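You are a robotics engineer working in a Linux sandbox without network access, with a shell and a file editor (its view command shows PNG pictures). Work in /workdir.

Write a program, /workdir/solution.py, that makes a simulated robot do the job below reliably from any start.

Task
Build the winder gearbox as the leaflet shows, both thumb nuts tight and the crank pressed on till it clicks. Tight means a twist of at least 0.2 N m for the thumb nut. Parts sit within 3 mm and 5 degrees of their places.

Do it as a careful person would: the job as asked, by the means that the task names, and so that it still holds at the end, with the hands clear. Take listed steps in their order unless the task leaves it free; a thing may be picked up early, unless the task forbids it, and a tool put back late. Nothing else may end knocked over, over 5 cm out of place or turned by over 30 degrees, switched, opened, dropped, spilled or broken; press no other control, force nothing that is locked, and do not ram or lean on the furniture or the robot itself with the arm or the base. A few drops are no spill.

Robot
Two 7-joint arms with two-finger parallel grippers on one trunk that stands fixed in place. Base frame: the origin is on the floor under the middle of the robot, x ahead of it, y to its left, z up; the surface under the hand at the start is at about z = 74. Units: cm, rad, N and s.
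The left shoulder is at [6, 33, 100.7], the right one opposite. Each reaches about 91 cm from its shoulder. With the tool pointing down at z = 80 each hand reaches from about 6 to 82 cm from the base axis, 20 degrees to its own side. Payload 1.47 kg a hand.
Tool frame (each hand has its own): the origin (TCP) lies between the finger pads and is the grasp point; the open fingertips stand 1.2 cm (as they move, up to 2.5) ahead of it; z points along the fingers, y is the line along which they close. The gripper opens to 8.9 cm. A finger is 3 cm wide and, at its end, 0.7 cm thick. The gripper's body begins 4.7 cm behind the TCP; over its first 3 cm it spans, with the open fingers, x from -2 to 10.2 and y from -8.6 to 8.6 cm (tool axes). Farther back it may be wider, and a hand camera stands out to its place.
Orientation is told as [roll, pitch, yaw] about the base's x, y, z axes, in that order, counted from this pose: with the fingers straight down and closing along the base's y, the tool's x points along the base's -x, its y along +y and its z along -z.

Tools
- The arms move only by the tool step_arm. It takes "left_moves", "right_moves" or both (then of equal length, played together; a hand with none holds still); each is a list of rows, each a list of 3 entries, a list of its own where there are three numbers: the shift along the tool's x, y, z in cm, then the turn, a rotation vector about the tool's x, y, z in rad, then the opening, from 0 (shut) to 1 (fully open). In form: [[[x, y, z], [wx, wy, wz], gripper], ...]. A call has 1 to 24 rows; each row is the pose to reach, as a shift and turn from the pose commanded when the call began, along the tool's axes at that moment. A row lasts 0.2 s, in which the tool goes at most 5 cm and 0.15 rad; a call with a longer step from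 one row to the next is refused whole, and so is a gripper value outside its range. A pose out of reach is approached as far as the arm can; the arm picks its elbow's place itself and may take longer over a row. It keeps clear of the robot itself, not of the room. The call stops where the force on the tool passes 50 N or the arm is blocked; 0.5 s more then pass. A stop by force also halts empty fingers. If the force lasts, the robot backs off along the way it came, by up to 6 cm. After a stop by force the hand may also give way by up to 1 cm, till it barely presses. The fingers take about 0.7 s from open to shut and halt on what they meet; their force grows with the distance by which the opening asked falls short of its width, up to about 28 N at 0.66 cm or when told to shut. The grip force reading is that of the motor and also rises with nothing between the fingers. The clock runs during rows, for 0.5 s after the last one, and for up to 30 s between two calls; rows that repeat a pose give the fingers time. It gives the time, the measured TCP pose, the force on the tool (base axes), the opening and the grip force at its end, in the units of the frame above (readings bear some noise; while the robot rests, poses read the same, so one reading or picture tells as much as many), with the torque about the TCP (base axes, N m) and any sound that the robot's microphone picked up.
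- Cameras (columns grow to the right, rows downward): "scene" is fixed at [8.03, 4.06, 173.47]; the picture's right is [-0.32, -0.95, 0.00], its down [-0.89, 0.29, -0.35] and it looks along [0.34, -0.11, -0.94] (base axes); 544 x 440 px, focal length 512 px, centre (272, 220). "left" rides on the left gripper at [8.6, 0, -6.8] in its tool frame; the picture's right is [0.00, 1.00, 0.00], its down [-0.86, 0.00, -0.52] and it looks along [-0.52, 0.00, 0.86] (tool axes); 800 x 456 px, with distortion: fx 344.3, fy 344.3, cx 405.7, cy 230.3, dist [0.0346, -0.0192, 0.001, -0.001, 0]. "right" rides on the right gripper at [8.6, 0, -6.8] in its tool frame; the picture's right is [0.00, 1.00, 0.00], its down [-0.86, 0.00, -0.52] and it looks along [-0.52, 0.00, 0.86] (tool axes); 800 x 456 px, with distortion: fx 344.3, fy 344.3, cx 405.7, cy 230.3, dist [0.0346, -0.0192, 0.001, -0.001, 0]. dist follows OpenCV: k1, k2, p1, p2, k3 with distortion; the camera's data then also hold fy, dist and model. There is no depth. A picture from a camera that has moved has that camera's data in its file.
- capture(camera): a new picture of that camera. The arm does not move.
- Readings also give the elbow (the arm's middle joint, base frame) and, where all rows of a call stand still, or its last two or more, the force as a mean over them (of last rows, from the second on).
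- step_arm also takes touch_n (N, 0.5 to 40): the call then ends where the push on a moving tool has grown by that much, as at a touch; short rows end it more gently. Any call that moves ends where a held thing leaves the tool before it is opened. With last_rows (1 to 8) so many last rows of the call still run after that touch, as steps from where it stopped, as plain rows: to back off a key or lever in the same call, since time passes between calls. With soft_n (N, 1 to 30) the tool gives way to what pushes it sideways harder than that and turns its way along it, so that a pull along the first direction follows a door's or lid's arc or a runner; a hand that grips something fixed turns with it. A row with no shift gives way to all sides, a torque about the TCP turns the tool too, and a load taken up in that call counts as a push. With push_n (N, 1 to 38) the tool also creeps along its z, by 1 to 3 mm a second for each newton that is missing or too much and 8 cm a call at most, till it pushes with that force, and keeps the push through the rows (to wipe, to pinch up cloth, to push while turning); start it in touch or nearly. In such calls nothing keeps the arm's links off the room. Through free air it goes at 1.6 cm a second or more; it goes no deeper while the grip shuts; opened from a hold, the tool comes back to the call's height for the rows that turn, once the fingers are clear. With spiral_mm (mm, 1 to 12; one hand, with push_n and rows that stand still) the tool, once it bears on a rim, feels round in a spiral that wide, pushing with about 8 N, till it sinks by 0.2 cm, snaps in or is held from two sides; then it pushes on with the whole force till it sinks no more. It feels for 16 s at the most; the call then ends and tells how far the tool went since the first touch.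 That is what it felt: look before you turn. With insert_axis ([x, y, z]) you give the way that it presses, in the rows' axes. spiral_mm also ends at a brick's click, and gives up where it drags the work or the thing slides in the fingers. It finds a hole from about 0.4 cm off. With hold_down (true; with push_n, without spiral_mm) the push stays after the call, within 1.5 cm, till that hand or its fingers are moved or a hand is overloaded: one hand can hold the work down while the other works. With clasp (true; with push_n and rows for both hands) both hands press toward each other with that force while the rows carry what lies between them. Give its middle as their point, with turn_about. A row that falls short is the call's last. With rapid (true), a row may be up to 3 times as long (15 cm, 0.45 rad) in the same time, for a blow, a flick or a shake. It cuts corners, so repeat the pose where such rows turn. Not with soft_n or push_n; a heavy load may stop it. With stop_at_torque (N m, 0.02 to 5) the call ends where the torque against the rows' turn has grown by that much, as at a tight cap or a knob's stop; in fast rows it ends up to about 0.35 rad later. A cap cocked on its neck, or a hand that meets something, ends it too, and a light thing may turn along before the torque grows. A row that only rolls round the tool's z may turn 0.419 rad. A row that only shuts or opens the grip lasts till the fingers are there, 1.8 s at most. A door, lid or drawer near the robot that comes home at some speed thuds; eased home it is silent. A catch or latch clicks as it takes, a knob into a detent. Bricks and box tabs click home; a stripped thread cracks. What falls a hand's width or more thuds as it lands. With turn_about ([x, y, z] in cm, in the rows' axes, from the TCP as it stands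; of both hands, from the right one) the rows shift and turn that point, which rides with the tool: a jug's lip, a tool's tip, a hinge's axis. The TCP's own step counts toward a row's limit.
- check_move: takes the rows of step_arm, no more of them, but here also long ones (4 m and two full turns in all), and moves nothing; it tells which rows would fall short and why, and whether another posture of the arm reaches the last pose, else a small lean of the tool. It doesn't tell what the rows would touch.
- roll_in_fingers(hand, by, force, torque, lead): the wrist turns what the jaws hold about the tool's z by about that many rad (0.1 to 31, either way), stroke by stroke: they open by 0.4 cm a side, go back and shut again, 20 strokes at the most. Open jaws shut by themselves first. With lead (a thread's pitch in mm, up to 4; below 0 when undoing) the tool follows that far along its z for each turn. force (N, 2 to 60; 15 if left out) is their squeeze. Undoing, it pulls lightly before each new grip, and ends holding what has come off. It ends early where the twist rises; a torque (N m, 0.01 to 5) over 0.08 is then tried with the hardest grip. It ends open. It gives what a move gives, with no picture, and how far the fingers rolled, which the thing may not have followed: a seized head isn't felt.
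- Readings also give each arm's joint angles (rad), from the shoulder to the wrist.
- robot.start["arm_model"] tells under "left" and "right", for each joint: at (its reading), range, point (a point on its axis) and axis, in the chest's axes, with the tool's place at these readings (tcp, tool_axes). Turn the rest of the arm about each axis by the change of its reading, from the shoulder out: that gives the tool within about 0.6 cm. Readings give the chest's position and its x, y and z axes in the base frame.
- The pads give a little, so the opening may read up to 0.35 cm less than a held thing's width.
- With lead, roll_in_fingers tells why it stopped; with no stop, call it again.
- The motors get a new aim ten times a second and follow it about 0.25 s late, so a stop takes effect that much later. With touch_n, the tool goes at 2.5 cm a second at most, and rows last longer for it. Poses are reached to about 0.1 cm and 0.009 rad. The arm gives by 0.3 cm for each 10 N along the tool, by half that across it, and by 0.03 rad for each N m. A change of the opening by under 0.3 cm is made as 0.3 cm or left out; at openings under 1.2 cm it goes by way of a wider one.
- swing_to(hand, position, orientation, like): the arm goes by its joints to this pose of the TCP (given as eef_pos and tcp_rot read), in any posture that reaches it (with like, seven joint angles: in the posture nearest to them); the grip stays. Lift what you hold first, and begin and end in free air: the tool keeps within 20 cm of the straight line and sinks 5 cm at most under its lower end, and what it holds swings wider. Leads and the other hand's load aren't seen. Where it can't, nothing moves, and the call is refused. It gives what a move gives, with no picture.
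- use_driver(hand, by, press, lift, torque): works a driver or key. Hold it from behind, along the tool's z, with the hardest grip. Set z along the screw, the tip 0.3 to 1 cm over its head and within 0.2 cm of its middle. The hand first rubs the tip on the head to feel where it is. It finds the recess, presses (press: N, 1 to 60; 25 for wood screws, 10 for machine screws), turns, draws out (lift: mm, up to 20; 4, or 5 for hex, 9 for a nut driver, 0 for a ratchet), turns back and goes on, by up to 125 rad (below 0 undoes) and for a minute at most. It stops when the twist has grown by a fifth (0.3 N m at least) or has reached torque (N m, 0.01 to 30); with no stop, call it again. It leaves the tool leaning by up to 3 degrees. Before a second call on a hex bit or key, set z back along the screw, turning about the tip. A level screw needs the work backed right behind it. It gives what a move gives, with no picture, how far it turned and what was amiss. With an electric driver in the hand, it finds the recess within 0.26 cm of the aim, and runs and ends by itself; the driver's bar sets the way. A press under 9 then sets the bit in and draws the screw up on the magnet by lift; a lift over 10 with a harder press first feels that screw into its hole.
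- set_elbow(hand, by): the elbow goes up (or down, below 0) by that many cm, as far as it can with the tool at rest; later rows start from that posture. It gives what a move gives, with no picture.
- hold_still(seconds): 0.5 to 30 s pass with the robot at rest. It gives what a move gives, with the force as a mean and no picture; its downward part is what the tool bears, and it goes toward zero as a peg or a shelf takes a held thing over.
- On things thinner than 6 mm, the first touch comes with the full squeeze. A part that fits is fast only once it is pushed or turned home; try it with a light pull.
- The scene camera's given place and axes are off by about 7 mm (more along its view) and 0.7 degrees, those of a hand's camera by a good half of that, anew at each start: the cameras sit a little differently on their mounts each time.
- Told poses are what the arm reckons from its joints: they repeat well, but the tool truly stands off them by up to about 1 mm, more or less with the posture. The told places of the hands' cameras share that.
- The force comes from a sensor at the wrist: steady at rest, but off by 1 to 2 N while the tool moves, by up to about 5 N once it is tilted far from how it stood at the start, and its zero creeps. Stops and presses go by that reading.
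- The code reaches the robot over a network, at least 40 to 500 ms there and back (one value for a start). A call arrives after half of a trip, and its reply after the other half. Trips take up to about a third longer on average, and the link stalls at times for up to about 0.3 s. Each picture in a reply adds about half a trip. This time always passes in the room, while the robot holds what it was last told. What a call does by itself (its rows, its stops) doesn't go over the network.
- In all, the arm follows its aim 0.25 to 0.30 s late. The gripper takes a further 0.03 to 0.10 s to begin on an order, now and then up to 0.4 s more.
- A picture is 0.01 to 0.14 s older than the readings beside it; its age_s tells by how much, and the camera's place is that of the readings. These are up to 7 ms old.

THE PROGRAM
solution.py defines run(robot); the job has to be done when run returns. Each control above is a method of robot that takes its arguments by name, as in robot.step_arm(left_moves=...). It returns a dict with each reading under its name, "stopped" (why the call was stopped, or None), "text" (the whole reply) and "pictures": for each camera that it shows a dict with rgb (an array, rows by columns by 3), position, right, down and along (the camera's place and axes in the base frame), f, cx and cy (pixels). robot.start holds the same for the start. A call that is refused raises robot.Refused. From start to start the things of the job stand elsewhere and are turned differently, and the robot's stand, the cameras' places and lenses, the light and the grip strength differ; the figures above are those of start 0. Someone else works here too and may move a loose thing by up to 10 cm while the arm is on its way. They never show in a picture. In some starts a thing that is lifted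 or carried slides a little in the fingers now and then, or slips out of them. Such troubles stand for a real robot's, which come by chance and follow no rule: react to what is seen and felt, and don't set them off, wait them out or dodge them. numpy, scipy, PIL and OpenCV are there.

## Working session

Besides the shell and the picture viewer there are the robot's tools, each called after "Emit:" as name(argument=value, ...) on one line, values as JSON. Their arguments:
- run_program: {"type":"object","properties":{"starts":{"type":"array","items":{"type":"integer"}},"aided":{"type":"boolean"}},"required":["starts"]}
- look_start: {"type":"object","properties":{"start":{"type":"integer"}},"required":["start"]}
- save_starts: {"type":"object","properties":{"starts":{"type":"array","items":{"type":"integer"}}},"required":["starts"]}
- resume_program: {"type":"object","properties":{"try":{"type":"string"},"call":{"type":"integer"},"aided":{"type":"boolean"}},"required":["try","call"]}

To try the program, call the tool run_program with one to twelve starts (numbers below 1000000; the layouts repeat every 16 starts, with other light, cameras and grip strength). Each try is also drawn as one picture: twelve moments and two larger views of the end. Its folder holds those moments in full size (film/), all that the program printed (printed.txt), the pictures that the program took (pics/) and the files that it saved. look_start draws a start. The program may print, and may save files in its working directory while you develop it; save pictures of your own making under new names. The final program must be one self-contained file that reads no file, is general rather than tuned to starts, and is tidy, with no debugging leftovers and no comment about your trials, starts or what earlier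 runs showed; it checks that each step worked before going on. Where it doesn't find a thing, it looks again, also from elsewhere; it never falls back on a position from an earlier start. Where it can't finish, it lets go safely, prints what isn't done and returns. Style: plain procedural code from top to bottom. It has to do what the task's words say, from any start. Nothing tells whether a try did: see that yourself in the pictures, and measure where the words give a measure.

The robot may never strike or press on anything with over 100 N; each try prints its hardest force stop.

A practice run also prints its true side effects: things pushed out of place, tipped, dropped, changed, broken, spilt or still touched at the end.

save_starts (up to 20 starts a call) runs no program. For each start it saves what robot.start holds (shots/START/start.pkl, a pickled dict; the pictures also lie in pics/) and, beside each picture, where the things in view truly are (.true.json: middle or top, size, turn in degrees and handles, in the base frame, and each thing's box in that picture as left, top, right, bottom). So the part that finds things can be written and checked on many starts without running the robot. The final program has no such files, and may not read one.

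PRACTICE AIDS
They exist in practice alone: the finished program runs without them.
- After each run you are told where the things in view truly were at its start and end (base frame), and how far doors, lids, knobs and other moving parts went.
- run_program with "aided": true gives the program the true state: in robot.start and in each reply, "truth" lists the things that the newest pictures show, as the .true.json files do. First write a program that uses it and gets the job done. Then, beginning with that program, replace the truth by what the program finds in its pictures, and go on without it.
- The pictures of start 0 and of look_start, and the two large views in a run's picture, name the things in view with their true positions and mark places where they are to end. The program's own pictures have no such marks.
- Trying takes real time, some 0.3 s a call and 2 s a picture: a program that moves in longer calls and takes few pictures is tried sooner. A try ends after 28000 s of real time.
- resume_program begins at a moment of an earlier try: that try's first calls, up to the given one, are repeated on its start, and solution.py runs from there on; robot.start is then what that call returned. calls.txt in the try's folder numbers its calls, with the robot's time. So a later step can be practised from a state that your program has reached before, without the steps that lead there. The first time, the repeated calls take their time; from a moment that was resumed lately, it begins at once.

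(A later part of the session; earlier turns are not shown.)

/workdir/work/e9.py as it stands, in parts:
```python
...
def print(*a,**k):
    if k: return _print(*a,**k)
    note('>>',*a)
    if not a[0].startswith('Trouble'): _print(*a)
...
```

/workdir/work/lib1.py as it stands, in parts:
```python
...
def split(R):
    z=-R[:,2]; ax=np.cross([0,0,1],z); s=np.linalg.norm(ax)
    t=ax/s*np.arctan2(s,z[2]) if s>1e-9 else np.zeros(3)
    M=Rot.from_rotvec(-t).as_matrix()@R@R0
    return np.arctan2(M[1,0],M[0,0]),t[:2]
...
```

```bash
cd /workdir && cat src/70_fitting.py; cat work/wrap.py work/rs.sh work/build.sh work/final.sh work/e9.py work/e11.py
```

```text
# ---------------------------------------------------------------------------------------------
# Fitting the parts
# ---------------------------------------------------------------------------------------------

SHAFTS = (SEAT_PITCH, 0.0, -SEAT_PITCH)
SHAFT_TOPS = (7.45, 7.45, 9.3)
# The leaflet's steps: the part, its place (along the base and up), and the height at which it first meets others.
STEPS = ([("bearing", x, 1.5, BLOCK_TOP) for x in SHAFTS] + [(gear, x, 1.4, 2.6) for gear, x in zip(GEARS, SHAFTS)]
         + [("spacer", side * STUD_PITCH, BLOCK_TOP, STUD_TOP) for side in (1, -1)] + [("plate", 0.0, 6.0, STUD_TOP)]
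         + [("bearing", x, 6.4, top) for x, top in zip(SHAFTS, SHAFT_TOPS)]
         + [("thumb nut", side * STUD_PITCH, 6.9, STUD_TOP) for side in (1, -1)] + [("crank", -SEAT_PITCH, 8.0, 9.3)])
NUT_TORQUE, NUT_LEAD = 0.3, 1.25


def move_base(change):
    state["base"] = change @ state["base"]
    for hand in HANDS:
        state["base by"][hand] = change @ state["base by"][hand]
    for part in state["parts"]:
        if part["placed"]:
            part["pose"] = change @ part["pose"]


def base_in_view(hand, view, guess):
    """Fits the base from a guess at its pose and notes where it stands. Tells whether it was found."""
    old = state["base by"][hand]
    blockers = [(guess @ inverse(old) @ p["pose"], BULK[p["kind"]]) for p in state["parts"] if p["placed"]]
    if hand in state["held"]:
        blockers.append((view["tool"] @ state["held"][hand]["pose"], BULK[state["held"][hand]["part"]["kind"]]))
    T, share, count = fit_pose([view], "base", guess, (0.2, 0.2, 0, 0, 0, 0.01), (10, 5, 2, 2), blockers=blockers)
    if share > 0.55 and count > 40:
        move_base(T @ inverse(old))
    return share > 0.55 and count > 40


def find_base(hand):
    """Looks for the base from elsewhere; it stands loose and may have slid."""
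    for distance in (18, 24):
        for view in look_around(hand, apply(state["base"], [0, DOT_SIDE, BLOCK_TOP]), 2, distance, 6.0):
            if any(base_in_view(hand, view, guess) for guess in [state["base by"][hand]] + base_guesses(view)):
                return
    raise Trouble("the base is not to be seen")


def bring_beside(hand, place):
    """Carries the held part to where the camera sees both it and the base. Returns the tool's rough pose at the place."""
    kind = state["held"][hand]["part"]["kind"]
    goals, postures = fitting_poses(hand, kind, place)
    if len(goals) == 0:
        state["held"][hand]["sequel"] = "put down"
        raise Trouble(f"the {hand} hand does not reach the place of the {kind}")
    cameras = (inverse(state["base"]) @ goals @ [8.6, 0, 0, 1])[:, 0]
    k = np.argmin(np.abs(cameras) + 0.1 * np.abs(postures - joints(hand)).max(1))
    above = shifted(goal_for(hand, state["base by"][hand] @ frame(place), goals[k]), UP * (ABOVE_ALL - place[2]))
    beside = shifted(above, -state["base"][:3, 1] * (10.5 if kind == "plate" else 7.0))
    travel(hand, beside, follow(hand, follow(hand, postures[k], above)[0], beside)[0][0])
    return goals[k]


def bring_over(hand, place, entry):
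    """Carries the held part to just above the height at which it enters, lined up by a picture.
    Returns the tool's pose with the part in its place."""
    for looked_around in (False, True):
        rough = bring_beside(hand, place)
        view = look(hand)
        see_held(hand, view)
        if base_in_view(hand, view, state["base by"][hand]) or looked_around:
            break
        find_base(hand)
    goal = goal_for(hand, state["base by"][hand] @ frame(place), rough)
    glide(hand, shifted(goal, UP * (ABOVE_ALL - place[2])))
    lower(hand, goal[2, 3] + entry - place[2] + 0.35, 0.45)
    return goal


def held_axis(hand):
    return apply(state["aim"][hand], state["held"][hand]["pose"][:3, 3] if hand in state["held"] else np.zeros(3))


def wiggle(hand, radius, twist, force):
    """Presses down lightly while the hand goes twice round a small circle and twists to and fro."""
    start, axis = state["aim"][hand], held_axis(hand)
    sizes = np.minimum(np.minimum(np.arange(1, 25) / 4, np.arange(23, -1, -1) / 2), 1)
    play(hand, [shifted(turned(start, turn(UP * twist * size * np.sin(0.4 * k)), axis), radius * size * level(0.62 * k))
                for k, size in enumerate(sizes)], push_n=force)


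def work_in(hand, z, slack, twist):
    """Lowers the held part till the TCP is within slack of height z, and works it in where it meets a rim."""
    for radius, force in ((0.14, 3), (0.24, 3), (0.34, 4), (0.15, 6), (None, 7)):
        if lower(hand, z, force=force) < slack:
            return
        if radius:
            wiggle(hand, radius, twist, force + 0.5)
            if tool(hand)[2, 3] - z < slack:
                return
    raise Trouble(f"the {state['held'][hand]['part']['kind']} does not go in")


def hop_in(hand, z, slack):
    """Lowers the held part at its aim and then at places round it, lifting it in between, till the TCP gets within
    slack of height z. A shaft that stands loose would follow a part that slides on it."""
    aim = state["aim"][hand]
    rings = [radius * level(2 * np.pi * k / count) for radius, count in ((0.16, 6), (0.32, 10)) for k in range(count)]
    for by in [0 * UP] + rings:
        if by.any():
            rise(hand, 0.2)
            glide(hand, shifted(aim, by + UP * (state["aim"][hand] - aim)[2, 3]))
        if lower(hand, z, force=2.5) < slack:
            return
    raise Trouble(f"the {state['held'][hand]['part']['kind']} does not go in")


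def leave_in_place(hand, place):
    part = let_go(hand, state["base"] @ frame(place))
    part["placed"] = True
    return part


def touch_top(hand, x, top, width):
    """Sets the fingertips, so far apart, on a fitted part. Returns the TCP's height for the part in its place."""
    rise(hand, max(0.0, TABLE_Z + top + 1.2 + fingertip(width) - state["aim"][hand][2, 3]))
    if width != state["asked"][hand]:
        set_fingers(hand, width)
    axes = tool_axes(yaw_and_lean(state["aim"][hand][:3, :3])[0])
    goal = frame(apply(state["base by"][hand], (x, 0, top + fingertip(width))), axes)
    glide(hand, frame(np.append(goal[:2, 3], state["aim"][hand][2, 3]), axes))
    lower(hand, goal[2, 3] + 0.7, 0.45)
    lower(hand, goal[2, 3] - 0.45, force=3)
    return goal[2, 3]


def feel_top(hand, x, top, width, force=0):
    """Feels a fitted part, pressing it home if it stands high. Returns how much higher it is than it should be."""
    z = touch_top(hand, x, top, width)
    for radius in (0.15, 0.3, 0.45):
        if force and tool(hand)[2, 3] - z > 0.12:
            wiggle(hand, radius, 0, force)
    return tool(hand)[2, 3] - z


def confirm(part, off):
    """A part that is not at its height counts as loose again."""
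    if not -0.3 < off < 0.2:
        part.update(placed=False, pose=shifted(part["pose"], UP * max(off, 0)))
        raise Trouble(f"the {part['kind']} is {off:.1f} cm off its height")


def press_bearing(hand, part, place):
    part.update(placed=True, pose=state["base"] @ frame(place))
    confirm(part, feel_top(hand, place[0], place[2] + 0.8, 1.45, 5))


def seat_bearing(hand, goal, place):
    hop_in(hand, goal[2, 3] + 0.3, 0.35)
    press_bearing(hand, leave_in_place(hand, place), place)


def seat_gear(hand, goal, place):
    work_in(hand, goal[2, 3] - 0.3, 0.68, 0.15)
    part = leave_in_place(hand, place)
    confirm(part, feel_top(hand, place[0], place[2] + height_of(part["kind"]), 0))


def seat_spacer(hand, goal, place):
    work_in(hand, goal[2, 3] - 0.3, 0.55, 0)
    leave_in_place(hand, place)


def seat_plate(hand, goal, place):
    work_in(hand, goal[2, 3] - 0.3, 0.5, 0.012)
    part = leave_in_place(hand, place)
    confirm(part, feel_top(hand, 0.0, place[2] + 0.9, 2.6, 5))


def roll(hand, by):
    """Turns the nut between the fingers, stroke by stroke. Tells whether the twist reached the torque."""
    call("roll_in_fingers", hand, state["aim"][hand], hand=hand, by=by, force=15, torque=NUT_TORQUE, lead=NUT_LEAD * np.sign(by))
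    state["aim"][hand], state["asked"][hand] = tool(hand), opening(hand)
    return "rose to the torque" in state["now"]["text"]


def screw_on(hand, goal, place):
    """Starts the held nut on its stud, runs it down and tightens it."""
    if lower(hand, goal[2, 3], 0.06, 2.5) < 0.2:
        held, over = state["held"][hand], frame((0, 0, 1.2), turn([np.pi, 0, 0]))
        held.update(pose=held["pose"] @ over, lays=[over[:3, :3]], sequel="put down")
        raise Trouble("the thumb nut does not take the thread this way up")
    wiggle(hand, 0.1, 0, 3)
    start, axis = state["aim"][hand], held_axis(hand)
    play(hand, [turned(start, turn(-UP * 0.108 * k), axis) for k in range(1, 25)], push_n=4)
    part = leave_in_place(hand, place)
    width, off = TOP_GRIPS["thumb nut"][0], tool(hand)[2, 3] - goal[2, 3]
    for _ in range(3):
        grip = state["base by"][hand] @ frame(place + UP * (off + 0.2)) @ top_grip("thumb nut", 0)
        glide(hand, frame(np.append(grip[:2, 3], state["aim"][hand][2, 3]), state["aim"][hand][:3, :3]))
        lower(hand, grip[2, 3], 0.3)
        tight = roll(hand, 31) or roll(hand, 31)
        off = feel_top(hand, place[0], place[2] + 1.2, 1.2)
        if tight and abs(off) < 0.2:
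            return
        if not -0.3 < off < 0.7:
            break
        rise(hand, 0.5)
        set_fingers(hand, width + PLAY)
    confirm(part, off if abs(off) > 0.3 else 0.3)


def clicked():
    return "snap" in state["heard"] or "click" in state["heard"]


def press_crank(hand, part, place):
    """Presses the crank's hub with the shut fingertips till it clicks."""
    part.update(placed=True, pose=state["base"] @ frame(place))
    z = touch_top(hand, place[0], place[2] + 1.98, 0)
    for force in (30, 38):
        if not clicked() and abs(tool(hand)[2, 3] - z) < 0.6:
            rest(hand, 14, push_n=force)
            rest(hand, 10, push_n=1.5)
    if not clicked():
        confirm(part, max(tool(hand)[2, 3] - z, 0.3))


def seat_crank(hand, goal, place):
    state["heard"] = ""
    work_in(hand, goal[2, 3] - 0.1, 0.55, 0)
    press_crank(hand, leave_in_place(hand, place), place)


FITTINGS = {"bearing": seat_bearing, "spacer": seat_spacer, "plate": seat_plate, "thumb nut": screw_on, "crank": seat_crank}
PRESSINGS = {"bearing": press_bearing, "crank": press_crank}


# ---------------------------------------------------------------------------------------------
# The job
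# ---------------------------------------------------------------------------------------------

def draw_back():
    """Takes each hand that is low up and out of whatever it is in."""
    for hand in HANDS:
        for _ in range(2):
            try:
                if hand not in state["held"] and tool(hand)[2, 3] < TABLE_Z + ABOVE_ALL and tool(hand)[2, 2] > -0.98:
                    glide(hand, backed(state["aim"][hand], 6), 1.0)
                lowest = apply(state["aim"][hand], np.vstack([gripper_points(opening(hand)), load_of(hand)]))[:, 2].min()
                if lowest < TABLE_Z + ABOVE_ALL - 0.3:
                    rise(hand, TABLE_Z + ABOVE_ALL - lowest)
                break
            except Trouble as trouble:
                print(f"While drawing back: {trouble}.")


def attempt(action, times):
    """Runs an action till it works; after the last failure its trouble is passed on."""
    for left in reversed(range(times)):
        try:
            return action()
        except Trouble as trouble:
            print(f"Trouble: {trouble}.")
            if left == 0:
                raise
        finally:
            draw_back()


def install(kind, x, z, entry):
    place = np.array([x, 0.0, z])
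    fitters = [hand for hand in HANDS if len(fitting_poses(hand, kind, place)[0])]
    if not fitters:
        raise Trouble(f"no hand reaches the place of the {kind}")
    if kind in PRESSINGS and not state["held"]:
        search(kind)
        for part in loose_parts(kind):
            if part["presses"] < 2 and np.linalg.norm(apply(inverse(state["base"]), part["pose"][:3, 3]) - place) < 0.6:
                hand = fitters[part["presses"] % len(fitters)]
                goals, postures = fitting_poses(hand, kind, place)
                part["presses"] += 1
                park(OTHER[hand])
                travel(hand, backed(goals[0], ABOVE_ALL - z), postures[0])
                return PRESSINGS[kind](hand, part, place)
    hand = fetch(kind, fitters)
    FITTINGS.get(kind, seat_gear)(hand, bring_over(hand, place, entry), place)


def withdraw(hand):
    if hand in state["held"]:
        put_down(hand, [])
    park(hand)


def run(robot):
    begin(robot)
    left = list(STEPS)
    try:
        attempt(survey, 3)
        while left:
            attempt(lambda: install(*left[0]), 12)
            left.pop(0)
    except Trouble:
        print("Not fitted: " + ", ".join(step[0] for step in left) + ".")
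    else:
        print("The gearbox is built: both thumb nuts are tight and the crank has clicked.")
    for hand in HANDS:
        try:
            attempt(lambda: withdraw(hand), 3)
        except Trouble:
            print(f"The {hand} hand could not be cleared.")
# ---- development wrapper: logs, pictures, checkpoints ----
import pickle, time as _time, traceback
np.set_printoptions(precision=3, suppress=True, linewidth=220)
LOG = open('log.txt', 'w'); CALLS = [0]; VIEWS = [0]
def note(*a):
    print(*a, file=LOG, flush=True)
class Spy:
    def __init__(s, robot): s.r = robot; s.Refused = robot.Refused; s.start = robot.start
    def __getattr__(s, name):
        def f(**kw):
            CALLS[0] += 1
            try: r = getattr(s.r, name)(**kw)
            except s.r.Refused as e:
                CALLS[0] -= 1; note('  %s REFUSED %s' % (name, e), {k: np.round(v, 3) if k != 'hand' else v for k, v in kw.items()} if name == 'swing_to' else ''); raise
            if name == 'capture':
                s.pic = r['pictures'][kw['camera']]; return r
            h = kw.get('hand') or ('left' if 'left_moves' in kw else 'right')
            g = {k: v for k, v in kw.items() if k not in ('left_moves', 'right_moves', 'hand', 'position', 'orientation', 'like')}
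            extra = ' | '.join(l for l in r['text'].split('\n') if l.strip() and not l.startswith(('left', 'right', 'chest', 'time', 'stopped')))
            if name == 'check_move': note('  check', r['text']); return r
            note('  #%d %.0fs %s %s' % (CALLS[0], r['time'], name[:4], h[0]), r[h + '_eef_pos'], r[h + '_tcp_rot'], 'F', r[h + '_wrist_force'], 'Mz', r[h + '_moment'][2], 'w', r[h + '_grip_width'], g or '', (r['stopped'] or '').split('; the commanded')[0], extra[:260], 'q', np.array(r[h + '_joint angles']))
            return r
        return f
_look = look
def look(hand):
    v = _look(hand); VIEWS[0] += 1; v['id'] = VIEWS[0]
    p = dict(state['robot'].pic); p['rgb'] = cv2.imencode('.png', p['rgb'])[1]
    pickle.dump((hand, p, state['correction'][hand], state['balance'][hand], v['tool'], v['width']), open('v%03d.pkl' % VIEWS[0], 'wb'))
    note('  view', VIEWS[0], hand)
    return v
def rel(T): return (T[:3, 3], T[:3, 2], round(float(heading(T[:3, 0])), 3))
def spy_on(name, before=None, after=None):
    f = globals()[name]
    def g(*a, **k):
        b = before(*a, **k) if before else None
        r = f(*a, **k)
        if after: after(b, r, *a, **k)
        return r
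    globals()[name] = g
spy_on('fit_in_view', None, lambda b, r, view, kind, T, *a, **k: note('     fit', kind, round(r[1], 2), *rel(inverse(view['tool']) @ r[0])))
spy_on('see_held', lambda h, v: note('   held was', *rel(state['held'][h]['pose']), 'tool-aim', (v['tool'] - state['aim'][h])[:3, 3]), lambda b, r, h, v: note('   held now', *rel(state['held'][h]['pose'])))
spy_on('move_base', lambda c: note('   base moves', (c @ state['base'] - state['base'])[:2, 3], round(rotvec_of(c[:3, :3])[2], 4)))
spy_on('pick_up', lambda p, g: note('PICK', p['kind'], *rel(p['pose']), g['hand'], g['sequel'], g['point'], round(g['cost'], 1), np.round(yaw_and_lean(g['tool'][:3, :3])[0], 2), yaw_and_lean(g['tool'][:3, :3])[1]))
spy_on('check_place', None, lambda b, r, p, v: note('   at', *rel(p['pose'])))
spy_on('bring_over', lambda h, p, e: note('FIT', state['held'][h]['part']['kind'], p, h), lambda b, r, *a: note('   goal', r[:3, 3]))
spy_on('feel_top', None, lambda b, r, *a, **k: note('   TOP off', round(r, 3)))
spy_on('put_down', lambda *a: note('PUT DOWN')); spy_on('hand_over', lambda *a: note('HAND OVER'))
spy_on('candidates', None, lambda b, r, v, k, c, s: note('   candidates', k, [x.get('id') for x in v], [(round(float(a), 2), *middle_of(k, T).round(1).tolist(), round(float(T[2, 2]), 2)) for a, T in r[:max(3, c + 1)]]))
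spy_on('search', lambda k: lost_parts() and note('SEARCH', [p['kind'] for p in lost_parts()]))
def checkpoint(name):
    pickle.dump(({k: v for k, v in state.items() if k not in ('robot', 'now')}, CALLS[0], VIEWS[0]), open('ck_%s.pkl' % name, 'wb'))
    note('CHECKPOINT', name, 'call', CALLS[0])
def restore(robot, path):
    s, CALLS[0], VIEWS[0] = pickle.load(open(path, 'rb')); state.update(s); state.update(robot=robot, now=robot.start); state.setdefault('denied', []); [(p.setdefault('tried', []), p.setdefault('presses', 0)) for p in state['parts']]
def tell_parts():
    for p in state['parts']:
        T = p['pose']
        note('   ', p['kind'], None if T is None else (apply(T, (body_of(p['kind']).min(0) + body_of(p['kind']).max(0)) / 2), round(np.degrees(np.arccos(min(1, T[2, 2]))))))
#!/bin/bash
# rs.sh script run step last : build for a resume and tell the call number
cd /workdir; sed -i "1s/.*/RESUME=('$2',$3); LAST=$4/" work/$1.py; [ "$2" = none ] && sed -i "1s/.*/RESUME=None; LAST=$4/" work/$1.py; work/build.sh $1; [ "$2" = none ] || grep "CHECKPOINT $3 " runs/$2/log.txt
#!/bin/bash
cd /workdir; for f in src/*.py; do cat $f; echo; echo; done > /tmp/_s.py; cat /tmp/_s.py work/wrap.py work/$1.py > solution.py; python3 -c "import ast;ast.parse(open('/workdir/solution.py').read())"
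#!/bin/bash
cd /workdir; python - <<'PY'
import glob
parts=[open(f).read().strip('\n') for f in sorted(glob.glob('src/*.py'))]
open('solution.py','w').write('\n\n\n'.join(parts)+'\n')
PY
python -c "import ast;ast.parse(open('solution.py').read())"; wc solution.py
RESUME=None; LAST=15
_run, _install, _begin, _survey, ALL = run, install, begin, survey, list(STEPS)
SEEN=set()
def install(*step):
    k=ALL.index(step)
    if k not in SEEN: SEEN.add(k); checkpoint(str(k))
    return _install(*step)
def survey():
    if not RESUME: _survey(); tell_parts()
def begin(robot):
    if RESUME: restore(robot,'/workdir/runs/%s/ck_%d.pkl'%RESUME); state.setdefault('heard','')
    else: _begin(robot)
_print=print
def print(*a,**k):
    if k: return _print(*a,**k)
    note('>>',*a)
    if not a[0].startswith('Trouble'): _print(*a)
def run(robot):
    STEPS[:]=ALL[RESUME[1] if RESUME else 0:LAST]
    try: _run(Spy(robot)); checkpoint('end'); note('CPU',_time.process_time())
    except Exception: note(traceback.format_exc()); _print('CRASH')
RESUME=None; LAST=15
_run, _install, _begin, _survey, ALL = run, install, begin, survey, list(STEPS)
SEEN=set()
def install(*step):
    k=ALL.index(step)
    if k not in SEEN: SEEN.add(k); checkpoint(str(k))
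    return _install(*step)
def survey():
    if not RESUME: _survey(); tell_parts()
def begin(robot):
    if RESUME: restore(robot,'/workdir/runs/%s/ck_%d.pkl'%RESUME); state.setdefault('heard','')
    else: _begin(robot)
_print=print
def print(*a,**k):
    if k: return _print(*a,**k)
    note('>>',*a)
    if not a[0].startswith('Trouble'): _print(*a)
def run(robot):
    STEPS[:]=ALL[RESUME[1] if RESUME else 0:LAST]
    try: _run(Spy(robot)); checkpoint('end'); note('CPU',_time.process_time())
    except Exception: note(traceback.format_exc()); _print('CRASH')
# development only: lets parts go on the way, to practise finding them again
DROPPED={}; RNG=[]
def chance():
    if not RNG: RNG.append(np.random.default_rng(int(np.abs(state['robot'].start['pictures']['scene']['rgb'].astype(int)).sum())%100000+SALT))
    return RNG[0]
SALT=0; P_DROP=0.75; P_LATE=0.12
def plan_drop():
    k=max(SEEN) if SEEN else -1
    if k not in DROPPED: u=chance().uniform(); DROPPED[k]='late' if u<P_LATE else 'swing' if u<P_DROP else None
    return k
def let_slip(hand,poses):
    note('DEV DROP',state['held'][hand]['part']['kind'],tool(hand)[:3,3])
    state['asked'][hand]=opening(hand)+1.0; play(hand,poses); set_fingers(hand,0)
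    raise Trouble('dev drop did not let go')
_swing,_glide=swing,glide
def swing(hand,goal,posture,halvings=3):
    if len(state['held'])==1 and hand in state['held'] and DROPPED[plan_drop()]=='swing':
        DROPPED[plan_drop()]=None; q=joints(hand); qs=q+np.linspace(chance().uniform(0.05,0.9),1,200)[:,None]*(posture-q); Ts=forward(hand,qs)[2]
        _swing(hand,Ts[0],qs[0]); rows=[Ts[0]]
        for T in Ts:
            if len(rows)<3 and (np.linalg.norm((T-rows[-1])[:3,3])>3 or np.linalg.norm(rotvec_of(T[:3,:3].T@rows[-1][:3,:3]))>0.12): rows.append(T)
        let_slip(hand,rows[1:] or rows)
    return _swing(hand,goal,posture,halvings)
def glide(hand,goal,pace=3.0,**g):
    if hand in state['held'] and len(state['held'])==1 and DROPPED[plan_drop()]=='late' and np.linalg.norm((goal-state['aim'][hand])[:2,3])>5:
        DROPPED[plan_drop()]=None; a=state['aim'][hand]; f=chance().uniform(0.1,0.8); _glide(hand,shifted(a,f*(goal-a)[:3,3]))
        let_slip(hand,[shifted(a,min(1,f+0.3)*(goal-a)[:3,3])])
    return _glide(hand,goal,pace,**g)
```

```bash
cd /workdir && python - <<'E'
import glob,re,collections,numpy as np
D=collections.defaultdict(list)
for f in sorted(glob.glob('runs/0[2-4]*/log.txt')):
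    if int(f[5:8])<26: continue
    cur=None
    for l in open(f):
        m=re.match(r'FIT (.*?) \[(.*)\] (\w+)',l)
        if m: cur=(m.group(1),round(float(m.group(2).split()[2]),1),m.group(3))
        m=re.match(r'\s+TOP off (\S+)',l)
        if m and cur: D[cur[:2]].append((float(m.group(1)),f[5:-8],cur[2]))
for k,v in D.items():
    a=np.array([x[0] for x in v]); v.sort()
    print(k,len(a),'med %.3f'%np.median(a),np.percentile(a,[5,95]).round(2),v[:3],v[-3:])
E
grep -E "^>>|PICK|FIT|TOP|CHECKP" runs/040_start310/log.txt | cut -c1-220 | tail -70
```

```text
('bearing', 1.5) 146 med 0.004 [-0.05  0.04] [(-0.156, '040_start310', 'right'), (-0.146, '040_start310', 'right'), (-0.146, '040_start310', 'right')] [(0.074, '036_start46', 'right'), (0.074, '037_start71', 'right'), (0.074, '037_start71', 'right')]
('spool pinion', 1.4) 47 med -0.061 [-0.13 -0.01] [(-0.211, '040_start310', 'right'), (-0.141, '040_start102', 'right'), (-0.131, '037_start53', 'left')] [(-0.011, '040_start327', 'right'), (-0.001, '036_start46', 'right'), (-0.001, '037_start71', 'right')]
('double gear', 1.4) 46 med -0.061 [-0.14 -0.01] [(-0.221, '040_start310', 'right'), (-0.161, '040_start102', 'right'), (-0.151, '036_start61', 'left')] [(-0.011, '037_start47', 'left'), (-0.011, '037_start56', 'left'), (0.009, '037_start71', 'right')]
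('crank gear', 1.4) 46 med -0.111 [-0.19 -0.06] [(-0.261, '040_start310', 'right'), (-0.211, '040_start102', 'right'), (-0.191, '036_start61', 'left')] [(-0.061, '040_start327', 'right'), (-0.051, '026_start9', 'left'), (-0.051, '037_start47', 'left')]
('plate', 6.0) 42 med 0.002 [-0.08  0.05] [(-0.168, '040_start310', 'right'), (-0.098, '040_start102', 'right'), (-0.078, '036_start61', 'left')] [(0.052, '037_start47', 'left'), (0.052, '037_start56', 'left'), (0.062, '037_start71', 'right')]
('bearing', 6.4) 128 med 0.004 [-0.4   0.03] [(-0.456, '031_start9', 'right'), (-0.456, '031_start9', 'right'), (-0.446, '031_start9', 'right')] [(0.044, '040_start327', 'right'), (0.064, '037_start71', 'right'), (0.074, '036_start46', 'right')]
('thumb nut', 6.9) 77 med 0.010 [-0.04  0.05] [(-0.09, '040_start102', 'right'), (-0.06, '032_start42', 'right'), (-0.05, '032_start39', 'right')] [(0.06, '037_start70', 'left'), (0.07, '037_start71', 'right'), (0.08, '036_start46', 'right')]
   TOP off -0.146
CHECKPOINT 1 call 59
PICK bearing [ 64.83  -34.367  74.   ] [0. 0. 1.] -0.0 right fit (0, 0, 0.24) 2.7 -1.83 [-0.  0.  0.]
FIT bearing [0.  0.  1.5] right
   TOP off -0.146
CHECKPOINT 2 call 80
PICK bearing [ 58.089 -36.268  74.   ] [0. 0. 1.] -0.0 right fit (0, 0, 0.24) 2.5 -1.83 [-0.  0.  0.]
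FIT bearing [-3.63  0.    1.5 ] right
   TOP off -0.156
CHECKPOINT 3 call 102
PICK spool pinion [88.887 18.281 74.23 ] [0. 0. 1.] 0.0 left put down (0, 0, 3.2) 19.2 -0.52 [-0.3  -0.52  0.  ]
PICK spool pinion [47.  0. 74.] [0. 0. 1.] -1.047 right fit (0, 0, 3.2) 2.6 2.36 [0. 0. 0.]
FIT spool pinion [3.63 0.   1.4 ] right
   TOP off -0.211
CHECKPOINT 4 call 144
PICK double gear [54.254 21.597 74.069] [0. 0. 1.] -0.0 left put down (0, 0, 4.7) 14.4 -1.83 [-0.  0.  0.]
PICK double gear [47.  0. 74.] [0. 0. 1.] -0.524 right fit (0, 0, 4.7) 2.6 2.36 [0. 0. 0.]
FIT double gear [0.  0.  1.4] right
   TOP off -0.221
CHECKPOINT 5 call 186
PICK crank gear [66.683 11.657 74.196] [-0.  0.  1.] 0.0 left put down (0, 0, 4.9) 15.1 -2.09 [-0. -0.  0.]
PICK crank gear [47.  0. 74.] [0. 0. 1.] 0.0 right fit (0, 0, 4.9) 2.6 2.36 [0. 0. 0.]
FIT crank gear [-3.63  0.    1.4 ] right
   TOP off -0.261
CHECKPOINT 6 call 227
PICK spacer [52.288  1.411 73.917] [0. 0. 1.] 0.0 right fit (0, 0, 2.0) 2.7 2.09 [-0.  0.  0.]
FIT spacer [8.26 0.   2.  ] right
CHECKPOINT 7 call 244
PICK spacer [66.641 31.07  74.177] [ 0. -0.  1.] -0.0 left fit (0, 0, 2.0) 2.9 -1.57 [0. 0. 0.]
FIT spacer [-8.26  0.    2.  ] left
CHECKPOINT 8 call 266
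PICK plate [ 51.798 -13.167  74.   ] [-0. -0.  1.] -0.96 right fit (0, 0, 0.15) 2.6 2.18 [ 0. -0.  0.]
FIT plate [0. 0. 6.] right
   TOP off -0.168
CHECKPOINT 9 call 289
PICK bearing [ 76.522 -39.496  74.   ] [-0.  0.  1.] 0.0 right fit (0, 0, 0.24) 3.5 0.52 [-0. -0.  0.]
FIT bearing [3.63 0.   6.4 ] right
   TOP off -0.156
CHECKPOINT 10 call 311
PICK bearing [79.622 -5.231 74.   ] [0. 0. 1.] -0.0 right put down (0, 0, 0.24) 17.8 -2.88 [ 0.078 -0.29   0.   ]
>> Trouble: the fingers met 0.0 cm where the bearing has 2.6.
PICK bearing [79.744 -5.307 74.   ] [0. 0. 1.] -0.0 right put down (0, 0, 0.24) 20.0 -2.09 [ 0.39  -0.225  0.   ]
>> Trouble: the bearing is not where it was.
PICK bearing [79.674 -3.756 74.   ] [0. 0. 1.] 0.0 right put down (0, 0, 0.24) 19.9 1.05 [ 0.39  -0.225  0.   ]
>> Trouble: the bearing is not where it was.
PICK bearing [79.588 -3.85  74.   ] [0. 0. 1.] -0.0 right put down (0, 0, 0.24) 20.3 -2.62 [ 0.225 -0.39   0.   ]
PICK bearing [47.  0. 74.] [0. 0. 1.] 1.047 right fit (0, 0, 0.24) 2.5 -1.05 [0. 0. 0.]
FIT bearing [0.  0.  6.4] right
   TOP off -0.146
CHECKPOINT 11 call 384
PICK bearing [ 79.917 -23.915  74.   ] [ 0. -0.  1.] -0.0 right put down (0, 0, 0.24) 16.9 -0.26 [-0.039 -0.145  0.   ]
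>> Trouble: the fingers met 0.0 cm where the bearing has 2.6.
PICK bearing [ 79.694 -23.915  74.   ] [0. 0. 1.] 0.0 right put down (0, 0, 0.24) 17.8 0.52 [ 0.075 -0.13   0.   ]
>> Trouble: the bearing is not where it was.
PICK bearing [ 79.274 -25.487  74.   ] [0. 0. 1.] -0.0 right put down (0, 0, 0.24) 16.3 -2.09 [ 0.13  -0.075  0.   ]
>> Trouble: the bearing has slipped out of the fingers.
PICK bearing [ 77.253 -18.169  74.   ] [ 0. -0.  1.] -0.0 right put down (0, 0, 0.24) 22.2 -2.09 [ 0.693 -0.4    0.   ]
>> Trouble: the fingers met 0.0 cm where the bearing has 2.6.
PICK bearing [ 77.327 -18.214  74.   ] [ 0. -0.  1.] -0.0 right put down (0, 0, 0.24) 25.6 -2.62 [ 0.075 -0.13   0.   ]
>> Trouble: the bearing is not where it was.
>> Trouble: no bearing is to be had.
>> Trouble: no bearing is to be had.
>> Trouble: no bearing is to be had.
>> Trouble: no bearing is to be had.
>> Trouble: no bearing is to be had.
>> Trouble: no bearing is to be had.
PICK bearing [69.31  -2.999 81.762] [-0.994  0.04   0.106] 1.135 right put down (0, 0, 0.4) 23.7 3.1 [0. 0. 0.]
>> Trouble: the bearing is not where it was.
>> Not fitted: bearing, thumb nut, thumb nut, crank.
CHECKPOINT end call 534
```

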